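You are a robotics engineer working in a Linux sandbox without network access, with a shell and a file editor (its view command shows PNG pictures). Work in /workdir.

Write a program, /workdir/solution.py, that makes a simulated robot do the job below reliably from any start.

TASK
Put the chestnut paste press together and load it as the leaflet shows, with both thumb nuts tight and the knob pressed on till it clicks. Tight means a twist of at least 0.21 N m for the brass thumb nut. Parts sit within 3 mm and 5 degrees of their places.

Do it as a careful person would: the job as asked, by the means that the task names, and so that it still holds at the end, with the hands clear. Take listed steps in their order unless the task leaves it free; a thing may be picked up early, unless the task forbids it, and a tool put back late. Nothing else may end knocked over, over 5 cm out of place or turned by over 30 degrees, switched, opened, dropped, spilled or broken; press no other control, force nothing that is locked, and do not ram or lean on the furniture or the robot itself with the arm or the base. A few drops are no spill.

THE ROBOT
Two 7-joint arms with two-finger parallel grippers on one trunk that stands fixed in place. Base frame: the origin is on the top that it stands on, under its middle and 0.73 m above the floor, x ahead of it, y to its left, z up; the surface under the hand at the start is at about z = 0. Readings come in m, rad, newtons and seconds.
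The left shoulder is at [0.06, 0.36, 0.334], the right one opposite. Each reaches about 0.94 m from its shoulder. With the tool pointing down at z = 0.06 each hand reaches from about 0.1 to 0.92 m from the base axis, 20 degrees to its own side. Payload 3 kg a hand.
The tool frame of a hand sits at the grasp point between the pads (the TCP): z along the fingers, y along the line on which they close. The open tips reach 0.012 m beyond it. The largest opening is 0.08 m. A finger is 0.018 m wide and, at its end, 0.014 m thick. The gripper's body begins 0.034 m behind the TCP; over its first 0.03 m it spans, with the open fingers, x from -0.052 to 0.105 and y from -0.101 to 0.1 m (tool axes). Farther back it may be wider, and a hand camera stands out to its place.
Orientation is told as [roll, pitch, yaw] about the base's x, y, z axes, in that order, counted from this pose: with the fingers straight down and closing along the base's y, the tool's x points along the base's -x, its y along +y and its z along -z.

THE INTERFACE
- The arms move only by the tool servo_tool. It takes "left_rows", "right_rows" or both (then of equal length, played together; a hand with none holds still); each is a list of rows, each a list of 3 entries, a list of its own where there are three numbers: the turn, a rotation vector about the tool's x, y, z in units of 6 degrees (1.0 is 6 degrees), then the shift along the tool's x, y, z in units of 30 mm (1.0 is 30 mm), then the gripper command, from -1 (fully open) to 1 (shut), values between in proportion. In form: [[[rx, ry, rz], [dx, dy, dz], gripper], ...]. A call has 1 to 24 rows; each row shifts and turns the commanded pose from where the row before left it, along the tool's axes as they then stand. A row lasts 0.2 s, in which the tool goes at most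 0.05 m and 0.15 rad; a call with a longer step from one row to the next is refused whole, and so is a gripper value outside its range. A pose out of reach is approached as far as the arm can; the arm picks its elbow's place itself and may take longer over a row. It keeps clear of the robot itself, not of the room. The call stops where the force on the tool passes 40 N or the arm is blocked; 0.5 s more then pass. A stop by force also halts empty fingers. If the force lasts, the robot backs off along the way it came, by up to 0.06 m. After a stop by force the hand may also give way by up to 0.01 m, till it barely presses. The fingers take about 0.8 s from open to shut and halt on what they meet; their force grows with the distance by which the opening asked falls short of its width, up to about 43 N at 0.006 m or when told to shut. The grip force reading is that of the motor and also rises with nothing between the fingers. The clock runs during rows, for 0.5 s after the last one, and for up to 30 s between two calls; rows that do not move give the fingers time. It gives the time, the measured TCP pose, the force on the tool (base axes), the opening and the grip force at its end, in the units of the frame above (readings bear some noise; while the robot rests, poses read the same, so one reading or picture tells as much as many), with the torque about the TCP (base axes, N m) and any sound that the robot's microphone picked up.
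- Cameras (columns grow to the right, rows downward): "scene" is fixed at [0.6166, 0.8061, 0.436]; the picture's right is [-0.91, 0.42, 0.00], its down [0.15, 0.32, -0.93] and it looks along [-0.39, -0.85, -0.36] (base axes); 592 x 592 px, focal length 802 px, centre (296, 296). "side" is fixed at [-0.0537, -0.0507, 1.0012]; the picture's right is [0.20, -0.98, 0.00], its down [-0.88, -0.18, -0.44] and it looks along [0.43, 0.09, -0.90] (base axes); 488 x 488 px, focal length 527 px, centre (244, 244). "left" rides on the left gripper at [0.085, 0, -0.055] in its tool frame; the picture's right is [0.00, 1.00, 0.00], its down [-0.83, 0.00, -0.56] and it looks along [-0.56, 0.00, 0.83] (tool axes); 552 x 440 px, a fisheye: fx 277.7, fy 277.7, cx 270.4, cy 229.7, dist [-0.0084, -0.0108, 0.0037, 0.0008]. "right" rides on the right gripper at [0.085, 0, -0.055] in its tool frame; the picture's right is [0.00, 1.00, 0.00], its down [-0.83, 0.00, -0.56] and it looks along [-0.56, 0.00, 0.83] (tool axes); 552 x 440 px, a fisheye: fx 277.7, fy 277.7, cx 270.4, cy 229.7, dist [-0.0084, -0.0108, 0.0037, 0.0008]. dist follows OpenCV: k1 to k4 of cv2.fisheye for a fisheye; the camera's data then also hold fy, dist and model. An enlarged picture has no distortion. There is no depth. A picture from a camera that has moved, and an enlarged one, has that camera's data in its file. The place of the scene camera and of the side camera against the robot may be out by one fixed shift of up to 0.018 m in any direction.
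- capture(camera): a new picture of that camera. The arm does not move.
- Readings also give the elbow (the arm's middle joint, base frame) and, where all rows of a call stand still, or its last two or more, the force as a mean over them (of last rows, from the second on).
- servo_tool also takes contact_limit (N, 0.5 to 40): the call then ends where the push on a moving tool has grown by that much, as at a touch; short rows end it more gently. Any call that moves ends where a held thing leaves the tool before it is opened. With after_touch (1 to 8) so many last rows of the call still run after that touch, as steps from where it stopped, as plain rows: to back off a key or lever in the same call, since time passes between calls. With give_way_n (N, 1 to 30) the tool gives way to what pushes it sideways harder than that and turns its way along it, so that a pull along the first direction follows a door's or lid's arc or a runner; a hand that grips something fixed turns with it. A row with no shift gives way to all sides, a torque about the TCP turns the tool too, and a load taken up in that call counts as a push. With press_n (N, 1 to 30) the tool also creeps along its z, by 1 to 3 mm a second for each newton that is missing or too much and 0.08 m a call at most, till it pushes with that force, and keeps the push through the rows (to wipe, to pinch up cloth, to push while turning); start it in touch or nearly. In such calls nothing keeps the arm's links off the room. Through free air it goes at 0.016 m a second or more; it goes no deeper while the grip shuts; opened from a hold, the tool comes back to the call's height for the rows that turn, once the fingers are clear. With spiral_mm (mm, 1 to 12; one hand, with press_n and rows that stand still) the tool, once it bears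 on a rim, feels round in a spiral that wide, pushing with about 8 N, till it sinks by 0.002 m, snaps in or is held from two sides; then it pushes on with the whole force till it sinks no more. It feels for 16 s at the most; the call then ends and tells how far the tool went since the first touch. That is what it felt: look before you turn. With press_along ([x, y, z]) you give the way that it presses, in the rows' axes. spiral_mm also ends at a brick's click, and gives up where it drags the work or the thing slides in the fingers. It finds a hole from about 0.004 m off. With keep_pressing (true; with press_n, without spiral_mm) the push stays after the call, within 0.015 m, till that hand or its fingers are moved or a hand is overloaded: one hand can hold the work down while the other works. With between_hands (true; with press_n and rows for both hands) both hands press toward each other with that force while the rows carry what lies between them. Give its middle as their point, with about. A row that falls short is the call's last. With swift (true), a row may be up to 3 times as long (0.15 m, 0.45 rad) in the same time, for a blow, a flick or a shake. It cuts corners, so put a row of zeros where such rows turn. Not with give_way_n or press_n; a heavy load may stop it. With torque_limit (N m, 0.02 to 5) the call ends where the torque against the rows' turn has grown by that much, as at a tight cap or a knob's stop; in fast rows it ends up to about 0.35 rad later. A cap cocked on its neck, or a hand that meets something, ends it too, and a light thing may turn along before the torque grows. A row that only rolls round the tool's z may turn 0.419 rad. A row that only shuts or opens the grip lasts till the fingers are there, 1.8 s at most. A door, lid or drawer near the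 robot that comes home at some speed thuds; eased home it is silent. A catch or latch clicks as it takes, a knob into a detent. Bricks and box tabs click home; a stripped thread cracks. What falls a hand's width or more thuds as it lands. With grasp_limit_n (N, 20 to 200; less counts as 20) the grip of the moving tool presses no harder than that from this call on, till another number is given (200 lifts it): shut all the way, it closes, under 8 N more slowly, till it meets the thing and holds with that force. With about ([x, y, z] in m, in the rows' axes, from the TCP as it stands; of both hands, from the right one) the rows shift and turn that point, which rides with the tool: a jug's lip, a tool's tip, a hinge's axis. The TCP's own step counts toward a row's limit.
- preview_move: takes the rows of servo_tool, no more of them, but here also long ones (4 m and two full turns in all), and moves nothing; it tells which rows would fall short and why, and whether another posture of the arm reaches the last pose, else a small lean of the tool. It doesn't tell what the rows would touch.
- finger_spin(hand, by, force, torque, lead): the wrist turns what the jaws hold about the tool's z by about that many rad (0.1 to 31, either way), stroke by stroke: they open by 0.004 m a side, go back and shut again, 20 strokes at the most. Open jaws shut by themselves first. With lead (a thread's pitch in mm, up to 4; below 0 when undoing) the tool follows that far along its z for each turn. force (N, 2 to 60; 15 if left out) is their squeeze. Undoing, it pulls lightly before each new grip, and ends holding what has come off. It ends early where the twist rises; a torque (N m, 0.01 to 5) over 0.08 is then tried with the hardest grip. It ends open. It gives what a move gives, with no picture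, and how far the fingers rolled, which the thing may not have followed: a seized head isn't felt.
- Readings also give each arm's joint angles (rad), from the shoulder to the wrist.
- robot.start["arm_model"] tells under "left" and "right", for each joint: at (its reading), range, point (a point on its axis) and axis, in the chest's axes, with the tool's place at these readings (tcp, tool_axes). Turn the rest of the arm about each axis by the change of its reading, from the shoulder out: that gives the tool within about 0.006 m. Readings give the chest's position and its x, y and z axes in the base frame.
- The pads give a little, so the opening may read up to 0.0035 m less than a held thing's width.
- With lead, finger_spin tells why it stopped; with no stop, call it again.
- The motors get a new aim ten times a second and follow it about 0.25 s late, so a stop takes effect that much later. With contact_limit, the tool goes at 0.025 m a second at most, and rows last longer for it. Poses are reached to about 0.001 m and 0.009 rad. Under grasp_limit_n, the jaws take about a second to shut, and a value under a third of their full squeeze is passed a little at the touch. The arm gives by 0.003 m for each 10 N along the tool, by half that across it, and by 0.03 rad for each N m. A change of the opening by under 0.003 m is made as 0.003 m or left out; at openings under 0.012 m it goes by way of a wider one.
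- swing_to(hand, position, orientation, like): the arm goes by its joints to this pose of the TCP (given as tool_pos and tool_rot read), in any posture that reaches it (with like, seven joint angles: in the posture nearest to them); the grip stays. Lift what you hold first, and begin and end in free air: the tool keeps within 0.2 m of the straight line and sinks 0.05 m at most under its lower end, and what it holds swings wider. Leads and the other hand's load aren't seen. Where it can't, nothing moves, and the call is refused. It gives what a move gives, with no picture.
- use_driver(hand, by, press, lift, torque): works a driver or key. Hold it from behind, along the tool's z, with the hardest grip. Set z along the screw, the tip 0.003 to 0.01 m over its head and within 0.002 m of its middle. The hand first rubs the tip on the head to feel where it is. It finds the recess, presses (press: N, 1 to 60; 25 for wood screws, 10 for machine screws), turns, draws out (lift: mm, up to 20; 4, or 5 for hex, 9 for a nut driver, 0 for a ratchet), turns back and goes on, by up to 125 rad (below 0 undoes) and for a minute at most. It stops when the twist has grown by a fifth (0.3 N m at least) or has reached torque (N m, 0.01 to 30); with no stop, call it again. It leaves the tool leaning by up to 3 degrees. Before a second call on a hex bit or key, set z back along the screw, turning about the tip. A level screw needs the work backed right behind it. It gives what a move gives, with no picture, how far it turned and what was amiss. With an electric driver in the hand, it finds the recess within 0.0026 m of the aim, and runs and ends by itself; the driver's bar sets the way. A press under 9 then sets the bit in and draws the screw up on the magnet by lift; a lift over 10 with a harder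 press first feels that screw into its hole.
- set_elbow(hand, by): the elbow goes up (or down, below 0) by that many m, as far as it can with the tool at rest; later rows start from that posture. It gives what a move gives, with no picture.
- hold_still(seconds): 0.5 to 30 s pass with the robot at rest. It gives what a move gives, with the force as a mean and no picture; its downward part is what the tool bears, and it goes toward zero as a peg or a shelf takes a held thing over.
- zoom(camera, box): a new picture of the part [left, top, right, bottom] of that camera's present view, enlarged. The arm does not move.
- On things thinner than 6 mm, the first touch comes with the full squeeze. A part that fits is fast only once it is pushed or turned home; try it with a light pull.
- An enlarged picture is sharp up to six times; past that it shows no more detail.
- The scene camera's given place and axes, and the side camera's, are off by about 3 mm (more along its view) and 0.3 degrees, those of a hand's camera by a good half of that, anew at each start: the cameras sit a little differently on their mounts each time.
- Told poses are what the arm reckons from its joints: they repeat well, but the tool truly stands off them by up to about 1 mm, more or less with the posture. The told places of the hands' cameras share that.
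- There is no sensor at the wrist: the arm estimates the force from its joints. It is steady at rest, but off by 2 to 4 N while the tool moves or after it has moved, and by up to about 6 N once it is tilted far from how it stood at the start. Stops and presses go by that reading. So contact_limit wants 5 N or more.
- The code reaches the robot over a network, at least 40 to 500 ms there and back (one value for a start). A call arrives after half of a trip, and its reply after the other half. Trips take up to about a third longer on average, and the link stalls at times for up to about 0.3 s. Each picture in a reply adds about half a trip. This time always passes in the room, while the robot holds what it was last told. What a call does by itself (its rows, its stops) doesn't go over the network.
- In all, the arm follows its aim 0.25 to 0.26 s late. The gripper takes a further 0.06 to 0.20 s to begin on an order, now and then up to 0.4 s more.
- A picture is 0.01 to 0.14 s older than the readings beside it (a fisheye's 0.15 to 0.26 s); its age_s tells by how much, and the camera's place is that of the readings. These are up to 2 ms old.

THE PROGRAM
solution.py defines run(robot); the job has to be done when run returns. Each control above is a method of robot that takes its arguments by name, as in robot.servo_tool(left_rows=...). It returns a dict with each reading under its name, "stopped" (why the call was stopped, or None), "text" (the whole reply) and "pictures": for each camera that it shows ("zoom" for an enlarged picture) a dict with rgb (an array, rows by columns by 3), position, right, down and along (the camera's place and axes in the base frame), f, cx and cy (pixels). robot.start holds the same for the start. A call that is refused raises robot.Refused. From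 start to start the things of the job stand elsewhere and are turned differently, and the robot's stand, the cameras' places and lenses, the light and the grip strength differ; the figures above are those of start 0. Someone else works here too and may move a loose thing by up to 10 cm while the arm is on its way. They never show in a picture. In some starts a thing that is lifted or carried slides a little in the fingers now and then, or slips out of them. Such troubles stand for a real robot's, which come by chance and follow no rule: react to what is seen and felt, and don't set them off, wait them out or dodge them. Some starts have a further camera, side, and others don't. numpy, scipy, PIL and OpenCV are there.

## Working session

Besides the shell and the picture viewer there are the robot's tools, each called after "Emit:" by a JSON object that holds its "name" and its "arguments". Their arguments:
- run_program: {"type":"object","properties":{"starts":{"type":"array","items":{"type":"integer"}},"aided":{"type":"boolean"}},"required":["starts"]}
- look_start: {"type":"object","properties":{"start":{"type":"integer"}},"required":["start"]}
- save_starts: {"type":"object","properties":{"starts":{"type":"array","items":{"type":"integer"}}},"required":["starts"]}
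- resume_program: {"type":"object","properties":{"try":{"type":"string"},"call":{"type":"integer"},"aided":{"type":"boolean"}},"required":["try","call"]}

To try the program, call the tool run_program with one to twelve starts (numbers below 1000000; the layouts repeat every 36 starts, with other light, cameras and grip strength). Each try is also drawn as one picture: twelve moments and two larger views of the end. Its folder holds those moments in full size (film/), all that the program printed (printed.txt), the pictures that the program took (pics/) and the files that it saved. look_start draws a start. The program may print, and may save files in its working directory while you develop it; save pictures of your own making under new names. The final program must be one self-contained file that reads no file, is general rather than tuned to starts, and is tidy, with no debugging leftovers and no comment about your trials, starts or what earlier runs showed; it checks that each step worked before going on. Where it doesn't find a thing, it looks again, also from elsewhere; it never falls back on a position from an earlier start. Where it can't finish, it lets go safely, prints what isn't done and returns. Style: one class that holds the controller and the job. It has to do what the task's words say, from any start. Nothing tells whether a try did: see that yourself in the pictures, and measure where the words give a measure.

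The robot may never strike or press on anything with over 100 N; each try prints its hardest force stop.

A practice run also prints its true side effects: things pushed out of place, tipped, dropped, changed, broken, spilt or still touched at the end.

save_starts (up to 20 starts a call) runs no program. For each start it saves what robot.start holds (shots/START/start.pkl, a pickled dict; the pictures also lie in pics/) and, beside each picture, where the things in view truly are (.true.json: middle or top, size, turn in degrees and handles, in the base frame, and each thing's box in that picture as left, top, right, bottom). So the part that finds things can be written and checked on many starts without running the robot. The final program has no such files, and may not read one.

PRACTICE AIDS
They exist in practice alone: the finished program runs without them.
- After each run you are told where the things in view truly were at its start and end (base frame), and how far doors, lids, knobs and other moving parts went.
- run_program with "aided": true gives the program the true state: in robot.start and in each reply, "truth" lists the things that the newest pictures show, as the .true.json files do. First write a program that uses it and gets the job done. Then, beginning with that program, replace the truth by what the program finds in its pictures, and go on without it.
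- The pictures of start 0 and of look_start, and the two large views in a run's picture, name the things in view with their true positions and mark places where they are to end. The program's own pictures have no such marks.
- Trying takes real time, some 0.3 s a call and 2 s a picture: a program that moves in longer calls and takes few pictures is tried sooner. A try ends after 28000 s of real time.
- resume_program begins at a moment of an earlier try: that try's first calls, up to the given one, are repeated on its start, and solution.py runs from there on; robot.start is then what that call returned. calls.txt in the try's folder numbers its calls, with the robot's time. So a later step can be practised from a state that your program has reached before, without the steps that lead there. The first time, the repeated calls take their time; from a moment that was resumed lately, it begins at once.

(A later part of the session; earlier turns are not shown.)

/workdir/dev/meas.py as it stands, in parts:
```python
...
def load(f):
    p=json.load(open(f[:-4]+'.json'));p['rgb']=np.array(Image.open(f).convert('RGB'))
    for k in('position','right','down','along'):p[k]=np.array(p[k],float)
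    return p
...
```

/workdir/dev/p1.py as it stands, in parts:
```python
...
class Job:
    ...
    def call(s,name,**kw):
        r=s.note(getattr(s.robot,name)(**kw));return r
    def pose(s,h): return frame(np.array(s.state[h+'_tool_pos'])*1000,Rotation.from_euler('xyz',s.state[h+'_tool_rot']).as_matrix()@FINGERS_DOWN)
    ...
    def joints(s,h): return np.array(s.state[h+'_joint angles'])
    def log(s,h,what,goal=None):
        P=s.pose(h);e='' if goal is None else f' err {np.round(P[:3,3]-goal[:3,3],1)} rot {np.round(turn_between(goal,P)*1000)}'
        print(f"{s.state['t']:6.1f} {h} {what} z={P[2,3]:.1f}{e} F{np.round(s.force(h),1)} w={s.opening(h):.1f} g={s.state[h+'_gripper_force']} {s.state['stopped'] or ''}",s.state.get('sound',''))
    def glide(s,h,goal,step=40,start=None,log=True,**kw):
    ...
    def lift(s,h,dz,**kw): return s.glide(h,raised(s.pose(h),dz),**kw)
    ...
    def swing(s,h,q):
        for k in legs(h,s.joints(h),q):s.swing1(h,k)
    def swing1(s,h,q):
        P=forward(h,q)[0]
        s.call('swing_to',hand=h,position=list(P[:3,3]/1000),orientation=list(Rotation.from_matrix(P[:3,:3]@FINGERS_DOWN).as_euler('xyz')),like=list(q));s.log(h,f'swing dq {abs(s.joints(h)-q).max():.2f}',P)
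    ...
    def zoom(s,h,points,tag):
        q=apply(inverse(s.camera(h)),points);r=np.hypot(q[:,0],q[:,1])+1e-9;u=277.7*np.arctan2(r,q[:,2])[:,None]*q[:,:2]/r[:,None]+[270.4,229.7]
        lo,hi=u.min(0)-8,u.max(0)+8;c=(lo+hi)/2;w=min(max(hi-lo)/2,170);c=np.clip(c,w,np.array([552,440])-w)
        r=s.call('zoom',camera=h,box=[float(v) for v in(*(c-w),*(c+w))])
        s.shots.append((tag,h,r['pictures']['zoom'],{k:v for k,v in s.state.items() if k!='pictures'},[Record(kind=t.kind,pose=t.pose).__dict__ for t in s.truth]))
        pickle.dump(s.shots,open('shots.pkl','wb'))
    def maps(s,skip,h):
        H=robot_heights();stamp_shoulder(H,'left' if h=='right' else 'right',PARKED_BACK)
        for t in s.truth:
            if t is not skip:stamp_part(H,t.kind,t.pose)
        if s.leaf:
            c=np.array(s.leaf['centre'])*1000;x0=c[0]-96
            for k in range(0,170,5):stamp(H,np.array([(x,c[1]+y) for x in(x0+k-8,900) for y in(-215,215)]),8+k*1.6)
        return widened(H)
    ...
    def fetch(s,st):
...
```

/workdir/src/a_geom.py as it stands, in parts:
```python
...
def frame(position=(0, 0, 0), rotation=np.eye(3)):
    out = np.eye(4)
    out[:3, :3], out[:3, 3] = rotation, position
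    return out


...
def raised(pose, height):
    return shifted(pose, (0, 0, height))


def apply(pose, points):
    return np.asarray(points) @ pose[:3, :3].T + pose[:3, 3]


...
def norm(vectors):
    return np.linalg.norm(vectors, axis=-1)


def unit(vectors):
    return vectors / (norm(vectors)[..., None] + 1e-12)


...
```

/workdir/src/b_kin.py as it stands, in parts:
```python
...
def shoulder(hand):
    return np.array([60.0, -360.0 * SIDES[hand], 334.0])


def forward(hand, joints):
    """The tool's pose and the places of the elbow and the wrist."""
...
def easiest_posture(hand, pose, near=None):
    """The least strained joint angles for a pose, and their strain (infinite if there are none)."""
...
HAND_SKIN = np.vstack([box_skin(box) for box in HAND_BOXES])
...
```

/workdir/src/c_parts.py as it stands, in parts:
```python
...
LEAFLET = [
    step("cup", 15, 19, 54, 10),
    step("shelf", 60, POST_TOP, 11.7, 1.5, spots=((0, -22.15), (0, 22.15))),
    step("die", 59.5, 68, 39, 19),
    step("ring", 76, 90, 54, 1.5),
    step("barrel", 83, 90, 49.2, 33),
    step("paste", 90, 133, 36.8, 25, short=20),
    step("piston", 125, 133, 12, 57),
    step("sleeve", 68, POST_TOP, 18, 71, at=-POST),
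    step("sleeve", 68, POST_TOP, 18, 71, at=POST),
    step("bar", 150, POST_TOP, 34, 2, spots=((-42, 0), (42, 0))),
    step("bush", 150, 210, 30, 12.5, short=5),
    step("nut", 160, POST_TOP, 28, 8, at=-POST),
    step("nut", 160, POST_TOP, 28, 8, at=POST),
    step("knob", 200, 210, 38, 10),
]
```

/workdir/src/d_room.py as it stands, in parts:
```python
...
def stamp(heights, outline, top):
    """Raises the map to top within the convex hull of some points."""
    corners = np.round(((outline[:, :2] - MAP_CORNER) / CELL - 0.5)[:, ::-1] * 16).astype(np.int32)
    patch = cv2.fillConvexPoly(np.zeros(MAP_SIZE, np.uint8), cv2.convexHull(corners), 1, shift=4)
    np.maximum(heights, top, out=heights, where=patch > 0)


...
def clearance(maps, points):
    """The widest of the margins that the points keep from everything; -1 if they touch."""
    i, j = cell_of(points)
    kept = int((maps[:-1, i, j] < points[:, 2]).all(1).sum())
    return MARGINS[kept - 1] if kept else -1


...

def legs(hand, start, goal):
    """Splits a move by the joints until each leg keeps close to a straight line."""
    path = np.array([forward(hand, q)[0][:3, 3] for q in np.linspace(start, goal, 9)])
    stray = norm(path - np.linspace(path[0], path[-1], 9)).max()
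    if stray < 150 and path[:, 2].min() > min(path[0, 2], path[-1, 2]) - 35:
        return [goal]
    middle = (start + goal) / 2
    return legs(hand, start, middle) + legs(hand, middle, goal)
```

Emit:
{"name": "run_program", "arguments": {"starts": [0], "aided": true}}

```text
start 0: the program ran to its end; ended at 544 s after 298 calls; force stops 3, the hardest at 190 N; side effects: none; picture: runs/012_start0/film.png
truly, at the start (base frame, m): press base middle [0.181, 0.006, 0.089], turned 140.0 degrees; catch cup middle [0.152, -0.158, 0.01], turned -56.0 degrees; barrel shelf middle [0.269, 0.281, 0.019], turned -13.0 degrees; perforated die middle [0.302, 0.167, 0.015], turned 177.0 degrees; red seal ring middle [0.314, -0.142, 0.004], turned -94.0 degrees; clear barrel middle [0.398, 0.026, 0.025], turned 164.0 degrees; chestnut paste roll middle [0.417, 0.106, 0.018], turned 11.0 degrees; piston middle [0.206, -0.3, 0.043], turned 98.0 degrees; long sleeve middle [0.446, 0.323, 0.053], turned -121.0 degrees; long sleeve middle [0.418, 0.275, 0.053], turned -121.0 degrees; top bar middle [0.289, 0.365, 0.02], turned -13.0 degrees; guide bush middle [0.433, -0.175, 0.009], turned 98.0 degrees; brass thumb nut middle [0.38, -0.273, 0.007], turned 87.0 degrees; brass thumb nut middle [0.425, -0.343, 0.007], turned -160.0 degrees; round knob middle [0.461, -0.23, 0.013], turned -99.0 degrees; press leaflet middle [0.595, 0.109, 0.133], turned -88.0 degrees
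truly, at the end (base frame, m): press base middle [0.181, 0.006, 0.089], turned 140.0 degrees; catch cup middle [0.181, 0.006, 0.028], turned -81.0 degrees; barrel shelf middle [0.181, 0.006, 0.066], turned -40.0 degrees; perforated die middle [0.181, 0.007, 0.077], turned -170.0 degrees; red seal ring middle [0.314, -0.142, 0.004], turned -96.0 degrees; clear barrel middle [0.181, 0.006, 0.103], turned 161.0 degrees; chestnut paste roll middle [0.181, 0.008, 0.109], turned 120.0 degrees; piston middle [0.181, 0.005, 0.169], turned -12.0 degrees; long sleeve middle [0.229, -0.033, 0.111], turned -59.0 degrees; long sleeve middle [0.134, 0.046, 0.111], turned -93.0 degrees; top bar middle [0.18, 0.006, 0.157], turned 140.0 degrees; guide bush middle [0.18, 0.006, 0.161], turned 30.0 degrees; brass thumb nut middle [0.38, -0.273, 0.007], turned 87.0 degrees; brass thumb nut middle [0.425, -0.343, 0.007], turned -160.0 degrees; round knob middle [0.461, -0.23, 0.013], turned -99.0 degrees; paste board middle [0.406, -0.085, 0.002], turned -90.0 degrees
42.2 g=0.1  
 497.9 right swing dq 0.02 z=437.2 err [-0.4 -0.6  0.1] rot [-5.  1.  3.] F[-0.8 -0.5 -0.3] w=42.2 g=0.0  
 499.2 left grip 42 z=351.0 F[-2.7 -0.5 -0.9] w=41.9 g=0.0  
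 503.7 left swing dq 0.09 z=326.8 err [-0.7  0.8 -0.4] rot [1. 2. 2.] F[-1.5  1.   1.3] w=41.9 g=0.0  
 506.0 left swing dq 0.02 z=311.0 err [-0.8 -0.5 -0.1] rot [-2.  3. -5.] F[-1.5  0.7 -0.2] w=41.9 g=0.0  
 509.1 left swing dq 0.03 z=292.9 err [0.5 0.5 0.4] rot [ 0.  1. -5.] F[-1.8 -0.9  0.1] w=41.9 g=0.1  
 512.0 left glide z=55.3 err [ 0.  -0.9  0.3] rot [0. 0. 4.] F[-2.1 -1.5  1.1] w=41.9 g=0.0  
 514.4 left glide z=30.2 err [-0.5 -0.2 -0.3] rot [0. 0. 4.] F[-2.3 -0.5  0. ] w=41.9 g=0.1  
 515.9 left glide z=24.5 err [0.  0.1 0. ] rot [ 0.  0. -5.] F[-0.8 -1.2  1.1] w=41.9 g=0.1  
 517.3 left grip 0 z=24.6 F[-0.7 -1.2  1.2] w=28.6 g=42.9  
 519.0 left glide z=54.5 err [ 0.2  0.5 -0.1] rot [0. 0. 0.] F[-0.9  0.3 -0.5] w=28.6 g=43.0  
   truth-held [-0.1 -0.5  0.1] 0
 521.8 left glide z=293.1 err [0.5 0.4 0.6] rot [-2. -3.  3.] F[-2.1 -0.3 -0.3] w=28.6 g=43.4  
 524.5 left swing dq 0.02 z=292.6 err [-0.5  0.3  0.1] rot [-0. -2. -3.] F[-1.  -0.5 -0.6] w=28.6 g=43.2  
 525.9 left glide z=259.8 err [ 0.7 -0.4  0.2] rot [ 0. -2.  0.] F[-1.1 -0.4  0.3] w=28.6 g=43.0  
 527.4 left glide z=248.2 err [ 0.4  0.2 -0.4] rot [ 0. -2.  0.] F[-1.7  0.7  0.1] w=28.6 g=43.1  
   truth-held [ 0.6 -0.2  0.4] 0
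 529.5 left glide z=243.2 err [ 0.3 -0.3  0.6] rot [5. 5. 0.] F[-2.1 -0.3 -0.9] w=28.6 g=42.8  
 530.8 left glide z=238.1 err [-0.1  0.2 -0.5] rot [-9.  3.  0.] F[-1.7 -0.1 -0.3] w=28.6 g=43.5  
 532.0 left glide z=235.9 err [-0.1  0.1 -0.2] rot [ 0. -2.  0.] F[-3.6 -1.2 -0.7] w=28.6 g=43.1  
 533.7 left glide z=230.2 err [-0.3  0.   0.3] rot [0. 0. 0.] F[-1.3 -1.5 -0.5] w=28.6 g=43.1  
 536.7 left glide z=183.5 err [-0.5 -0.2 -0.1] rot [-1. -0. -0.] F[-2.4 -1.  -1. ] w=28.6 g=43.1  
 538.5 left glide z=179.4 err [-0.3  0.  -0.2] rot [1. 0. 0.] F[-2.1  0.3  0.1] w=28.6 g=42.8  
 538.5 left seat z=179.4 err [-1.2 -0.1 -0.2] rot [ 0. -2.  0.] F[-2.1  0.3  0.1] w=28.6 g=42.8  
 539.9 left grip 38 z=179.4 F[-2.1  0.3  0.2] w=38.7 g=0.0  
 541.7 left glide z=197.1 err [0.1 0.4 0.2] rot [-1. -0. -0.] F[-2.2 -0.3 -1.3] w=38.7 g=0.0  
   final [  0.8   0.6 152. ] {'name': 'guide bush', 'centre': [0.18, 0.006, 0.161], 'size': [0.03, 0.03, 0.018], 'yaw': 30.0, 'tilt': 0, 'foot_top_z': [0.152, 0.17]}
 544.0 left glide z=292.5 err [ 0.6 -0.2 -0. ] rot [ 9. -2.  4.] F[-2.4 -0.2 -0.6] w=38.7 g=0.0
```

```bash
cd /workdir/runs/012_start0; grep -E "=====|seat|final|truth-held|grip|[a-z]{4,} [a-z]{2,} [a-z]{2,}.*$" printed.txt | grep -v "swing" | sed -e "s/'name'.*'tilt'/tilt/" | cut -c1-220; echo; grep -vE "g=[0-9.]+ *$" printed.txt | grep -E "^ *[0-9]" | cut -c1-260
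```

```text
===== cup left tilt 0 clear 30 6 strain 0.0 0.7 yaw rel 30 plan s 0.9
  15.2 left grip 66 z=437.0 F[-0.9 -0.5  0. ] w=65.9 g=0.1  
  29.2 left grip 0 z=21.8 F[-2.4  0.8  0.2] w=52.5 g=21.2  
   truth-held [-0.7 -0.2  0.6] 0
   truth-held [ 0.2 -0.1  0.2] 0
  46.3 left glide z=40.1 err [ 1.  -0.4  2. ] rot [0. 0. 0.] F[-1.2  1.6 -0.2] w=52.5 g=20.7 stopped in row 3 (left hand): the force on the tool changed by as much as was asked; the commanded pose now lies on the row's l
  46.3 left seat z=40.1 err [ 0.6 -0.4  3. ] rot [5. 1. 4.] F[-1.2  1.6 -0.2] w=52.5 g=20.7 stopped in row 3 (left hand): the force on the tool changed by as much as was asked; the commanded pose now lies on the row's li
  47.6 left grip 62 z=40.0 F[-1.5  1.7 -0.6] w=62.6 g=0.0  
   final [ 0.   0.  17.8] {tilt: 0, 'foot_top_z': [0.018, 0.039]}
===== shelf right tilt 0 clear 30 4 strain 0.0 0.8 yaw rel 0 plan s 0.4
  62.6 right grip 23.7 z=351.0 F[-4.  -0.9 -0.3] w=24.0 g=0.1  
  82.9 right grip 0 z=28.0 F[-2.  1. -1.] w=8.8 g=42.9  
   truth-held [-0.1  1.4 -0.1] 0
   truth-held [ 0.2  0.2 -0.4] 0
 101.7 right glide z=174.2 err [ 0.  -0.2 97.2] rot [-0.  0.  2.] F[-2.3 -1.1 -1.4] w=8.8 g=42.6 stopped in row 4 (right hand): the force on the tool changed by as much as was asked; the commanded pose now lies on the ro
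 101.7 right seat z=174.2 err [ -0.5   0.2 101.2] rot [ 0. -5. -5.] F[-2.3 -1.1 -1.4] w=8.8 g=42.6 stopped in row 4 (right hand): the force on the tool changed by as much as was asked; the commanded pose now lies on the 
 103.2 right grip 19.7 z=174.4 F[-2.2 -0.7 -0.5] w=19.8 g=0.1  
   final [-0.8 -0.6 62. ] {tilt: 0, 'foot_top_z': [0.062, 0.07]}
===== die right tilt 0 clear 30 10 strain 0.0 0.5 yaw rel -40 plan s 0.6
 110.0 right grip 51 z=281.1 F[-1.8  0.3 -0.2] w=50.9 g=0.0  
 119.9 right grip 0 z=31.3 F[-0.7 -0.5  2.4] w=38.1 g=42.8  
   truth-held [-0.6  1.1 -0.2] 0
   truth-held [-0.7  0.5 -0.6] 0
 138.7 right glide z=93.6 err [0.  0.  4.8] rot [ 0. -1.  0.] F[-2.1 -0.7 -0.2] w=38.1 g=42.6 stopped in row 4 (right hand): the force on the tool changed by as much as was asked; the commanded pose now lies on the row's
 138.7 right seat z=93.6 err [0.3 0.7 2.8] rot [2. 4. 2.] F[-2.1 -0.7 -0.2] w=38.1 g=42.6 stopped in row 4 (right hand): the force on the tool changed by as much as was asked; the commanded pose now lies on the row's lin
 140.0 right grip 47 z=93.5 F[-1.8 -0.7 -0.3] w=47.0 g=0.1  
   final [ 0.6 -0.8 62. ] {tilt: 0, 'foot_top_z': [0.062, 0.092]}
===== ring left tilt 0 clear 30 2 strain 1.1 0.6 yaw rel -200 plan s 1.5
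 155.9 left grip 66 z=350.6 F[-1.6  2.5  0.2] w=66.6 g=0.0  
 172.7 left grip 51 z=13.9 F[-1.5  0.4  0.8] w=50.6 g=0.4  
   truth-held [  0.3  -0.6 -29.8] 0
   truth-held [ 133.8 -148.2 -104.2] 0
 196.8 left seat z=90.5 err [-0.1 -0.4  0.8] rot [-7.  1.  1.] F[-1.4  0.7  0.5] w=50.6 g=0.0  
 198.3 left grip 62 z=89.5 F[-1.1 -0.9 -0.6] w=62.6 g=0.0  
   final [-197.    27.9    0.2] {tilt: 0, 'foot_top_z': [0.0, 0.007]}
===== barrel right tilt 0 clear 30 10 strain 0.0 0.5 yaw rel -40 plan s 0.7
 211.2 right grip 61.2 z=350.6 F[-0.3 -1.3  0.4] w=61.1 g=0.0  
 226.6 right grip 0 z=45.8 F[-1.9  0.8 -0.6] w=48.2 g=16.8  
   truth-held [-0.3  0.7  0.3] 0
   truth-held [-0.5  0.2  0.4] 0
 244.9 right seat z=126.4 err [-0.1  0.2 -2.4] rot [-0. -2. -2.] F[-0.3 -0.2 -0.6] w=48.2 g=17.1  
 246.3 right grip 57.2 z=126.5 F[-0.4 -0.2 -0.2] w=57.3 g=0.0  
   final [ 0.6 -0.8 78. ] {tilt: 0, 'foot_top_z': [0.078, 0.128]}
===== paste right tilt 0 clear 30 30 strain 0.0 0.5 yaw rel 0 plan s 0.7
 253.8 right grip 48.8 z=312.5 F[-1.8 -1.7 -0.9] w=49.3 g=0.0  
 263.9 right grip 33.5 z=37.1 F[-2.2  1.1  0.2] w=33.8 g=2.1  
   truth-held [ 0.3 -0.1 -0.4] 0
   truth-held [-0.9 -0.  -0.1] 0
 285.1 right seat z=146.4 err [ 0.2  1.1 -0.4] rot [3. 0. 1.] F[-3.1 -0.6 -1.3] w=33.8 g=1.9  
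 286.6 right grip 44.8 z=146.6 F[-3.1 -0.7 -1.1] w=44.6 g=0.1  
   final [ 1.3 -1.5 91.8] {tilt: 0, 'foot_top_z': [0.092, 0.127]}
===== piston left tilt -12 clear 6 30 strain 0.0 0.2 yaw rel -10 plan s 0.6
 303.0 left grip 24 z=436.8 F[-2.3 -0.3  0. ] w=23.7 g=0.1  
 317.0 left grip 0 z=70.5 F[-0.8  0.6  1. ] w=11.0 g=43.0  
   truth-held [ 0.  -0.1 -0.3] 0
   truth-held [ 0.2 -1.3  0.1] 0
 337.1 left glide z=196.5 err [ 0.1 -0.2  1.3] rot [0. 0. 0.] F[-2.9 -0.7  0.8] w=11.0 g=43.3 stopped in row 4 (left hand): the force on the tool changed by as much as was asked; the commanded pose now lies on the row's 
 337.1 left seat z=196.5 err [-0.  -0.3  1.3] rot [4. 1. 5.] F[-2.9 -0.7  0.8] w=11.0 g=43.3 stopped in row 4 (left hand): the force on the tool changed by as much as was asked; the commanded pose now lies on the row's l
 338.4 left grip 20 z=196.6 F[-2.8 -0.7  0.4] w=20.0 g=0.2  
   final [-1.400e+00  1.000e-01  1.268e+02] {tilt: 0, 'foot_top_z': [0.127, 0.212]}
===== sleeve left tilt 0 clear 30 6 strain 0.5 0.2 yaw rel -220 plan s 1.0
 349.1 left grip 30 z=337.3 F[-2.3 -1.9 -0.5] w=30.1 g=0.2  
 359.8 left grip 0 z=94.8 F[-2.1 -0.7 -0.2] w=16.0 g=43.3  
   truth-held [-0.1  0.2 -0.5] 0
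   truth-held [0.1 0.  0.2] 0
 385.5 left glide z=152.9 err [-0.1 -0.3  4.1] rot [-0. -0.  1.] F[-1.6 -1.   0.6] w=16.0 g=43.0 stopped in row 6 (left hand): the force on the tool changed by as much as was asked; the commanded pose now lies on the row
 385.5 left seat z=152.9 err [0.2 0.5 2.1] rot [ 0.  0. -0.] F[-1.6 -1.   0.6] w=16.0 g=43.0 stopped in row 6 (left hand): the force on the tool changed by as much as was asked; the commanded pose now lies on the row's l
 386.9 left grip 26 z=152.9 F[-1.7 -0.4  0.7] w=25.9 g=0.1  
   final [-61.8  -1.   70. ] {tilt: 0, 'foot_top_z': [0.07, 0.152]}
===== sleeve right tilt 0 clear 30 6 strain 0.1 0.3 yaw rel -30 plan s 1.4
 402.9 right grip 30 z=436.6 F[-2.8 -0.3  0. ] w=29.8 g=0.0  
 417.2 right grip 0 z=95.2 F[-2.4 -1.  -0.2] w=16.0 g=43.1  
   truth-held [-0.3  0.1 -0.2] 0
   truth-held [283.1 229.8  75.7] 1
 441.9 right glide z=153.5 err [-0.1 -0.2  4.3] rot [0. 0. 0.] F[-0.4 -0.1  1.6] w=16.0 g=42.7 stopped in row 6 (right hand): the force on the tool changed by as much as was asked; the commanded pose now lies on the row'
 441.9 right seat z=153.5 err [0.3 0.2 2.3] rot [-0. -0. -6.] F[-0.4 -0.1  1.6] w=16.0 g=42.7 stopped in row 6 (right hand): the force on the tool changed by as much as was asked; the commanded pose now lies on the row's
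 443.3 right grip 26 z=153.4 F[-0.3 -0.1  0.9] w=25.9 g=0.0  
   final [  -7.2 -358.5  267. ] {tilt: 1, 'foot_top_z': [0.267, 0.35]}
===== bar right tilt 0 clear 30 10 strain 0.3 0.4 yaw rel 0 plan s 0.3
 450.4 right grip 46 z=350.9 F[-1.8 -0.5 -0.2] w=46.1 g=0.1  
 461.6 right grip 0 z=29.2 F[-1.6 -1.3  0.5] w=33.3 g=43.1  
   truth-held [0.2 0.6 0.1] 0
   truth-held [-1.7  0.4 -0. ] 0
 485.1 right glide z=167.3 err [0.3 0.2 5.1] rot [ 1. -5.  1.] F[0.4 0.4 0.4] w=33.3 g=42.9 stopped in row 5 (right hand): the force on the tool changed by as much as was asked; the commanded pose now lies on the row's l
 485.1 right seat z=167.3 err [0.6 0.7 3.1] rot [ 4. -5. -1.] F[0.4 0.4 0.4] w=33.3 g=42.9 stopped in row 5 (right hand): the force on the tool changed by as much as was asked; the commanded pose now lies on the row's li
 486.5 right grip 42 z=167.2 F[-0.2  0.3 -0.4] w=42.2 g=0.0  
   final [  0.8   0.6 152. ] {tilt: 0, 'foot_top_z': [0.152, 0.162]}
===== bush left tilt 0 clear 20 10 strain 0.0 0.6 yaw rel -290 plan s 0.8
 499.2 left grip 42 z=351.0 F[-2.7 -0.5 -0.9] w=41.9 g=0.0  
 517.3 left grip 0 z=24.6 F[-0.7 -1.2  1.2] w=28.6 g=42.9  
   truth-held [-0.1 -0.5  0.1] 0
   truth-held [ 0.6 -0.2  0.4] 0
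 538.5 left seat z=179.4 err [-1.2 -0.1 -0.2] rot [ 0. -2.  0.] F[-2.1  0.3  0.1] w=28.6 g=42.8  
 539.9 left grip 38 z=179.4 F[-2.1  0.3  0.2] w=38.7 g=0.0  
   final [  0.8   0.6 152. ] {tilt: 0, 'foot_top_z': [0.152, 0.17]}

  46.3 left glide z=40.1 err [ 1.  -0.4  2. ] rot [0. 0. 0.] F[-1.2  1.6 -0.2] w=52.5 g=20.7 stopped in row 3 (left hand): the force on the tool changed by as much as was asked; the commanded pose now lies on the row's line, as far along as the tool got 
  46.3 left seat z=40.1 err [ 0.6 -0.4  3. ] rot [5. 1. 4.] F[-1.2  1.6 -0.2] w=52.5 g=20.7 stopped in row 3 (left hand): the force on the tool changed by as much as was asked; the commanded pose now lies on the row's line, as far along as the tool got 
  71.1 right swing dq 0.45 z=314.0 err [  11.3 -265.    10.7] rot [-88. -39. 687.] F[-26.7  -4.3   8. ] w=24.0 g=0.0 stopped (right hand): the force on the tool passed its limit at 167 N (the readings are from after the stop); the commanded pose is now the mea
  72.5 right swing dq 1.28 z=312.6 err [ 350.3 -630.9   31.1] rot [-150.  -89. 1915.] F[-1.6 -3.4 -1.4] w=24.0 g=0.0 stopped (right hand): the force on the tool passed its limit at 62 N (the readings are from after the stop); the commanded pose is now the meas
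 101.7 right glide z=174.2 err [ 0.  -0.2 97.2] rot [-0.  0.  2.] F[-2.3 -1.1 -1.4] w=8.8 g=42.6 stopped in row 4 (right hand): the force on the tool changed by as much as was asked; the commanded pose now lies on the row's line, as far along as the tool got 
 101.7 right seat z=174.2 err [ -0.5   0.2 101.2] rot [ 0. -5. -5.] F[-2.3 -1.1 -1.4] w=8.8 g=42.6 stopped in row 4 (right hand): the force on the tool changed by as much as was asked; the commanded pose now lies on the row's line, as far along as the tool got
 138.7 right glide z=93.6 err [0.  0.  4.8] rot [ 0. -1.  0.] F[-2.1 -0.7 -0.2] w=38.1 g=42.6 stopped in row 4 (right hand): the force on the tool changed by as much as was asked; the commanded pose now lies on the row's line, as far along as the tool got 
 138.7 right seat z=93.6 err [0.3 0.7 2.8] rot [2. 4. 2.] F[-2.1 -0.7 -0.2] w=38.1 g=42.6 stopped in row 4 (right hand): the force on the tool changed by as much as was asked; the commanded pose now lies on the row's line, as far along as the tool got 
 337.1 left glide z=196.5 err [ 0.1 -0.2  1.3] rot [0. 0. 0.] F[-2.9 -0.7  0.8] w=11.0 g=43.3 stopped in row 4 (left hand): the force on the tool changed by as much as was asked; the commanded pose now lies on the row's line, as far along as the tool got 
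 337.1 left seat z=196.5 err [-0.  -0.3  1.3] rot [4. 1. 5.] F[-2.9 -0.7  0.8] w=11.0 g=43.3 stopped in row 4 (left hand): the force on the tool changed by as much as was asked; the commanded pose now lies on the row's line, as far along as the tool got 
 385.5 left glide z=152.9 err [-0.1 -0.3  4.1] rot [-0. -0.  1.] F[-1.6 -1.   0.6] w=16.0 g=43.0 stopped in row 6 (left hand): the force on the tool changed by as much as was asked; the commanded pose now lies on the row's line, as far along as the tool got 
 385.5 left seat z=152.9 err [0.2 0.5 2.1] rot [ 0.  0. -0.] F[-1.6 -1.   0.6] w=16.0 g=43.0 stopped in row 6 (left hand): the force on the tool changed by as much as was asked; the commanded pose now lies on the row's line, as far along as the tool got 
 407.6 right swing dq 0.84 z=430.4 err [ 240.4 -494.4   79.4] rot [ -6. -11. 956.] F[-2.4  0.   1.2] w=29.8 g=0.1 stopped (right hand): the force on the tool passed its limit at 190 N (the readings are from after the stop); the commanded pose is now the measur
 441.9 right glide z=153.5 err [-0.1 -0.2  4.3] rot [0. 0. 0.] F[-0.4 -0.1  1.6] w=16.0 g=42.7 stopped in row 6 (right hand): the force on the tool changed by as much as was asked; the commanded pose now lies on the row's line, as far along as the tool got 
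 441.9 right seat z=153.5 err [0.3 0.2 2.3] rot [-0. -0. -6.] F[-0.4 -0.1  1.6] w=16.0 g=42.7 stopped in row 6 (right hand): the force on the tool changed by as much as was asked; the commanded pose now lies on the row's line, as far along as the tool got 
 485.1 right glide z=167.3 err [0.3 0.2 5.1] rot [ 1. -5.  1.] F[0.4 0.4 0.4] w=33.3 g=42.9 stopped in row 5 (right hand): the force on the tool changed by as much as was asked; the commanded pose now lies on the row's line, as far along as the tool got 
 485.1 right seat z=167.3 err [0.6 0.7 3.1] rot [ 4. -5. -1.] F[0.4 0.4 0.4] w=33.3 g=42.9 stopped in row 5 (right hand): the force on the tool changed by as much as was asked; the commanded pose now lies on the row's line, as far along as the tool got 
```

View /workdir/runs/012_start0/film.png

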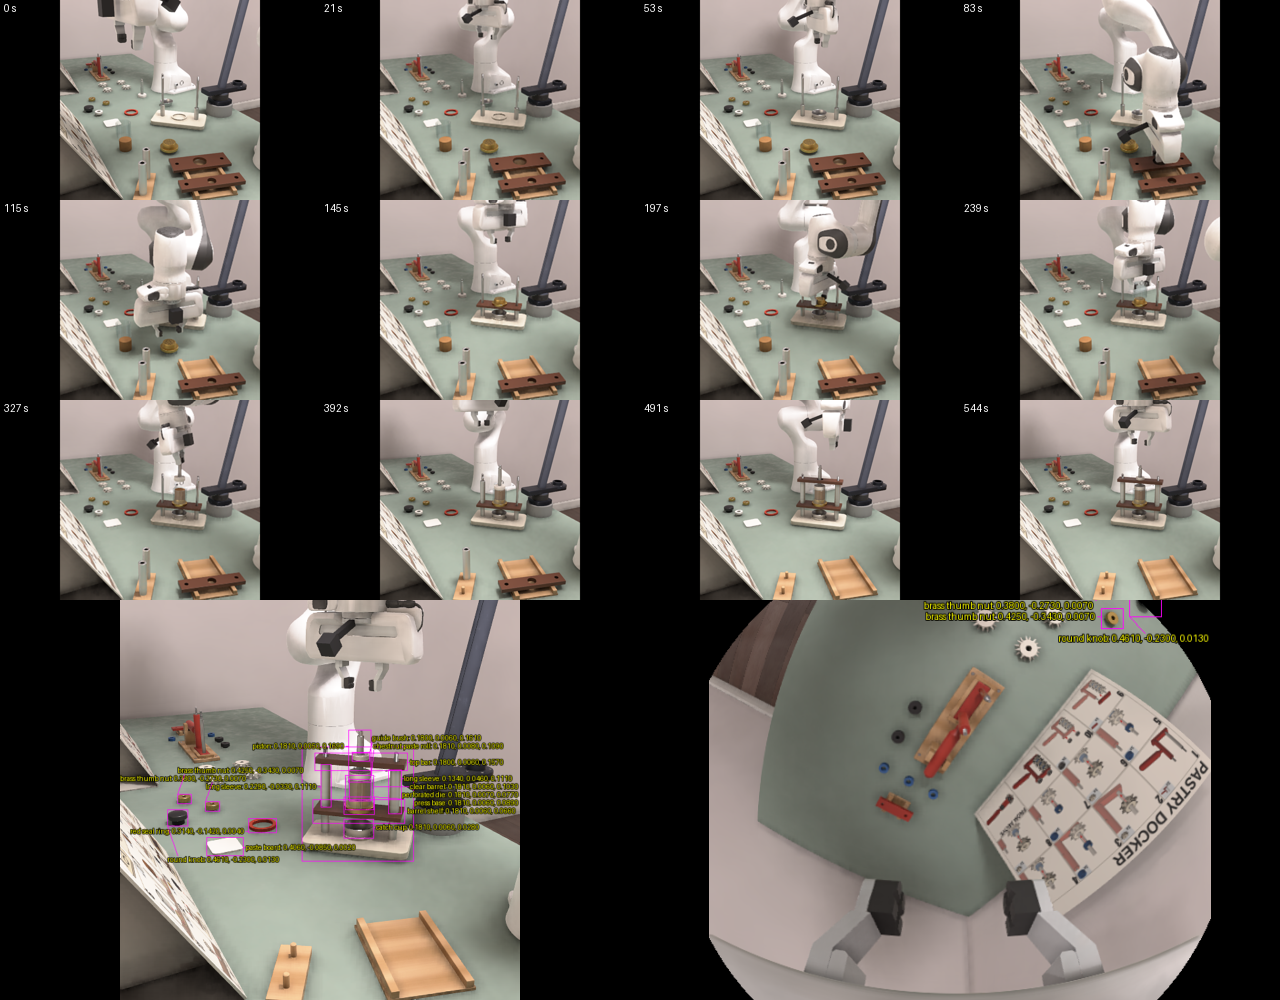

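```bash
cd /workdir; cat > dev/showshots.py <<'E'
import sys,pickle,re,numpy as np,cv2
from PIL import Image
S=pickle.load(open(sys.argv[1]+'/shots.pkl','rb'));size=int(sys.argv[3]);cols=int(sys.argv[4])
S=[s for s in S if re.search(sys.argv[2],s[0])]
W=np.zeros(((len(S)+cols-1)//cols*size,cols*size,3),np.uint8)
for i,s in enumerate(S):
    m=cv2.resize(s[2]['rgb'],(size,size),interpolation=cv2.INTER_AREA);cv2.putText(m,s[0],(4,14),0,.5,(255,255,0),1)
    W[i//cols*size:(i//cols+1)*size,i%cols*size:(i%cols+1)*size]=m
Image.fromarray(W).save('pics/a.png')
E
python3 dev/showshots.py runs/012_start0 'over|held ring' 420 4
```

```text
(no output)
```

View /workdir/pics/a.png

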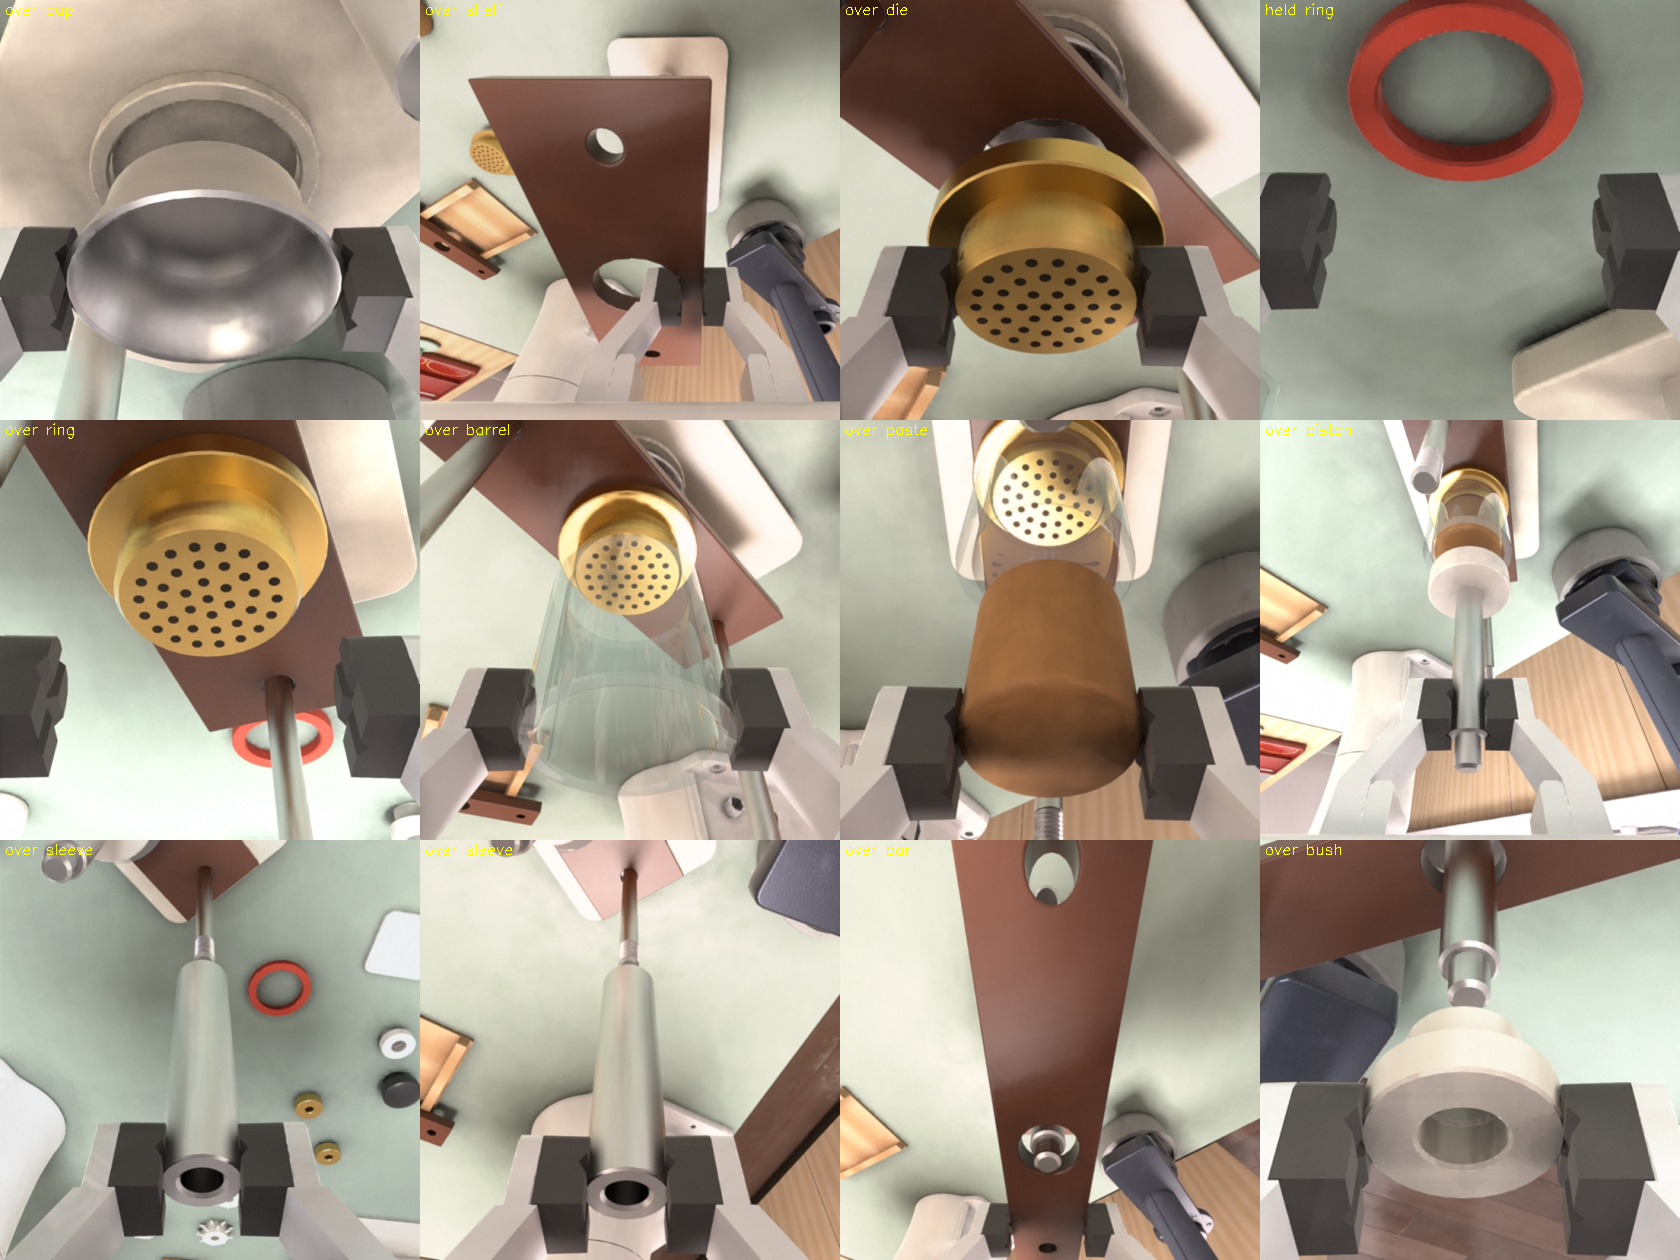

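```bash
cd /workdir; python3 - <<'E'
s=open('src/d_room.py').read()
a=s.index('def legs')
s=s[:a]+'''def route(maps, hand, start, goal, skin, splits=4):
    """Postures to swing through, so that each leg is nearly straight and clear of the room."""
    line = np.linspace(start, goal, 13)
    poses = [forward(hand, joints)[0] for joints in line]
    path = np.array([pose[:3, 3] for pose in poses])
    stray = norm(path - np.linspace(path[0], path[-1], len(path))).max()
    rooms = [clearance(maps, apply(pose, skin)) for pose in poses]
    if not splits or (stray < 150 and path[:, 2].min() > min(path[0, 2], path[-1, 2]) - 30
                      and min(rooms) >= min(rooms[0], rooms[-1], 30)):
        return [goal]
    way = (path[0] + path[-1]) / 2 - shoulder(hand)
    way[0] = min(way[0], 420)
    if norm(way[:2]) < 380:
        way[:2] = 380 * unit(path[6, :2] - shoulder(hand)[:2])
    way[2] = max(way[2], 0) + 10
    middle, _ = easiest_posture(hand, frame(shoulder(hand) + way, poses[6][:3, :3]), line[6])
    middle = line[6] if middle is None else middle
    return (route(maps, hand, start, middle, skin, splits - 1)
            + route(maps, hand, middle, goal, skin, splits - 1))


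'''
open('src/d_room.py','w').write(s)
s=open('src/c_parts.py').read()
for a,b in(('"cup", 15, 19','"cup", 18, 22'),('"shelf", 60','"shelf", 62'),('"die", 59.5, 68','"die", 62, 70'),('"ring", 76, 90','"ring", 78, 92'),('"barrel", 83, 90','"barrel", 85, 92'),('"paste", 90, 133','"paste", 92, 135'),('"piston", 125, 133','"piston", 127, 135'),('"sleeve", 68','"sleeve", 70'),('"bar", 150','"bar", 152'),('"bush", 150, 210','"bush", 152, 212'),('"nut", 160','"nut", 162'),('"knob", 200, 210','"knob", 203, 212')):
    assert a in s;s=s.replace(a,b)
open('src/c_parts.py','w').write(s)
s=open('dev/p1.py').read()
s=s.replace("for k in legs(h,s.joints(h),q):s.swing1(h,k)","for k in route(s.maps(None,h),h,s.joints(h),q,HAND_SKIN[::3]):s.swing1(h,k)")
s=s.replace("        if s.leaf:","        stamp(H,np.array([(x,y) for x in(680,990) for y in(-990,990)]),2000)\n        if s.leaf:")
s=s.replace("{s.state['stopped'] or ''}","{(s.state['stopped'] or '')[:70]}")
open('dev/p1.py','w').write(s)
E
cat > dev/p2.py <<'E'
def run(robot):
    s=Job(robot)
    st=LEAFLET[11];p=s.fetch(st);h=p.hand
    s.lift(h,-8,step=1,contact_limit=5);print(s.state['text'])
    s.zoom(h,p.pts(raised(p.goal,14)),'on nut');print(p.part.raw)
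    for i in range(6):
        r=s.call('finger_spin',hand=h,by=[3,10,31,31,31,31][i],force=15,torque=0.3,lead=1.25);s.log(h,'spin');print(r['text'][:600].split('t: ')[0],s.joints(h),[k for k in r if 'left' not in k and 'right' not in k])
        s.zoom(h,p.pts(raised(p.goal,8)),'spun nut');print(p.part.raw)
E
cat src/a_geom.py src/b_kin.py src/c_parts.py src/d_room.py dev/p1.py dev/p2.py > solution.py; python3 -c "import solution"; tail -3 runs/012_start0/calls.txt | cut -c1-200
```

```text
296 541.7 s servo_tool
297 542.0 s zoom
298 544.0 s servo_tool
```

Emit:
{"name": "resume_program", "arguments": {"try": "012_start0", "call": 298, "aided": true}}

```text
start 0: the program ran to its end; ended at 855 s after 33 calls; force stops 3, the hardest at 190 N; side effects: none; picture: runs/013_start0/film.png
truly, at the start (base frame, m): press base middle [0.181, 0.006, 0.089], turned 140.0 degrees; catch cup middle [0.152, -0.158, 0.01], turned -56.0 degrees; barrel shelf middle [0.269, 0.281, 0.019], turned -13.0 degrees; perforated die middle [0.302, 0.167, 0.015], turned 177.0 degrees; red seal ring middle [0.314, -0.142, 0.004], turned -94.0 degrees; clear barrel middle [0.398, 0.026, 0.025], turned 164.0 degrees; chestnut paste roll middle [0.417, 0.106, 0.018], turned 11.0 degrees; piston middle [0.206, -0.3, 0.043], turned 98.0 degrees; long sleeve middle [0.446, 0.323, 0.053], turned -121.0 degrees; long sleeve middle [0.418, 0.275, 0.053], turned -121.0 degrees; top bar middle [0.289, 0.365, 0.02], turned -13.0 degrees; guide bush middle [0.433, -0.175, 0.009], turned 98.0 degrees; brass thumb nut middle [0.38, -0.273, 0.007], turned 87.0 degrees; brass thumb nut middle [0.425, -0.343, 0.007], turned -160.0 degrees; round knob middle [0.461, -0.23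, 0.013], turned -99.0 degrees; press leaflet middle [0.595, 0.109, 0.133], turned -88.0 degrees
truly, at the end (base frame, m): press base middle [0.181, 0.006, 0.089], turned 140.0 degrees; catch cup middle [0.181, 0.005, 0.028], turned -81.0 degrees; barrel shelf middle [0.181, 0.006, 0.066], turned -40.0 degrees; perforated die middle [0.181, 0.007, 0.077], turned -170.0 degrees; red seal ring middle [0.314, -0.142, 0.004], turned -96.0 degrees; clear barrel middle [0.181, 0.006, 0.103], turned 161.0 degrees; chestnut paste roll middle [0.181, 0.007, 0.109], turned 120.0 degrees; piston middle [0.181, 0.005, 0.169], turned -12.0 degrees; long sleeve middle [0.228, -0.033, 0.111], turned -59.0 degrees; long sleeve middle [0.134, 0.046, 0.111], turned -93.0 degrees; top bar middle [0.18, 0.006, 0.157], turned 140.0 degrees; guide bush middle [0.18, 0.005, 0.161], turned 30.0 degrees; brass thumb nut middle [0.229, -0.034, 0.169], turned -68.0 degrees; brass thumb nut middle [0.425, -0.343, 0.007], turned -160.0 degrees; round knob middle [0.461, -0.23, 0.013], turned -99.0 degrees; paste board middle [0.406, -0.085, 0.002], turned -90.0 degrees
 0.014], 'yaw': 40.0, 'tilt': 1, 'foot_top_z': [0.171, 0.186]}
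 595.8 left spin z=190.3 F[-1.7  0.9  0.2] w=42.1 g=0.1  
 [ 1.119 -0.115  0.051  2.621  0.     0.634 -2.705] ['stopped', 'text', 't', 'chest position', 'chest axes', 'stops so far', 'fingers rolled', 'strokes', 'truth', 'pictures']
{'name': 'brass thumb nut', 'centre': [0.229, -0.034, 0.176], 'size': [0.028, 0.028, 0.014], 'yaw': -133.0, 'tilt': 0, 'foot_top_z': [0.169, 0.183]}
 646.2 left spin z=187.2 F[-2.2  0.4  0.5] w=42.2 g=0.0  
 [ 0.737 -0.115  0.442  2.616  0.054  0.639 -0.173] ['stopped', 'text', 't', 'chest position', 'chest axes', 'stops so far', 'fingers rolled', 'strokes', 'truth', 'pictures']
{'name': 'brass thumb nut', 'centre': [0.229, -0.034, 0.174], 'size': [0.028, 0.028, 0.014], 'yaw': 15.0, 'tilt': 0, 'foot_top_z': [0.167, 0.181]}
 712.9 left spin z=183.8 F[-2.5  0.1 -1.8] w=41.9 g=0.1  
 [ 0.866 -0.108  0.311  2.632  0.035  0.604 -3.306] ['stopped', 'text', 't', 'chest position', 'chest axes', 'stops so far', 'fingers rolled', 'strokes', 'truth', 'pictures']
{'name': 'brass thumb nut', 'centre': [0.229, -0.034, 0.17], 'size': [0.028, 0.028, 0.014], 'yaw': 21.0, 'tilt': 0, 'foot_top_z': [0.163, 0.177]}
 770.9 left spin z=181.9 F[-0.8 -1.7 -0.4] w=42.6 g=0.1 the twist at the wrist rose to the torque asked for 
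 [ 0.679 -0.108  0.504  2.628  0.044  0.606 -0.817] ['stopped', 'text', 't', 'chest position', 'chest axes', 'stops so far', 'fingers rolled', 'strokes', 'truth', 'pictures']
{'name': 'brass thumb nut', 'centre': [0.229, -0.034, 0.169], 'size': [0.028, 0.028, 0.014], 'yaw': -66.0, 'tilt': 0, 'foot_top_z': [0.162, 0.176]}
 808.7 left spin z=181.9 F[-2.4  1.4  0.4] w=41.6 g=0.0 the twist at the wrist rose to the torque asked for 
 [ 0.604 -0.113  0.579  2.627  0.079  0.606  0.161] ['stopped', 'text', 't', 'chest position', 'chest axes', 'stops so far', 'fingers rolled', 'strokes', 'truth', 'pictures']
{'name': 'brass thumb nut', 'centre': [0.229, -0.034, 0.169], 'size': [0.028, 0.028, 0.014], 'yaw': -67.0, 'tilt': 0, 'foot_top_z': [0.162, 0.176]}
 854.6 left spin z=182.1 F[-2.  -0.1 -0.8] w=41.4 g=0.0 the twist at the wrist rose to the torque asked for 
 [ 0.688 -0.106  0.49   2.623  0.063  0.616 -0.909] ['stopped', 'text', 't', 'chest position', 'chest axes', 'stops so far', 'fingers rolled', 'strokes', 'truth', 'pictures']
{'name': 'brass thumb nut', 'centre': [0.229, -0.034, 0.169], 'size': [0.028, 0.028, 0.014], 'yaw': -68.0, 'tilt': 0, 'foot_top_z': [0.162, 0.176]}
```

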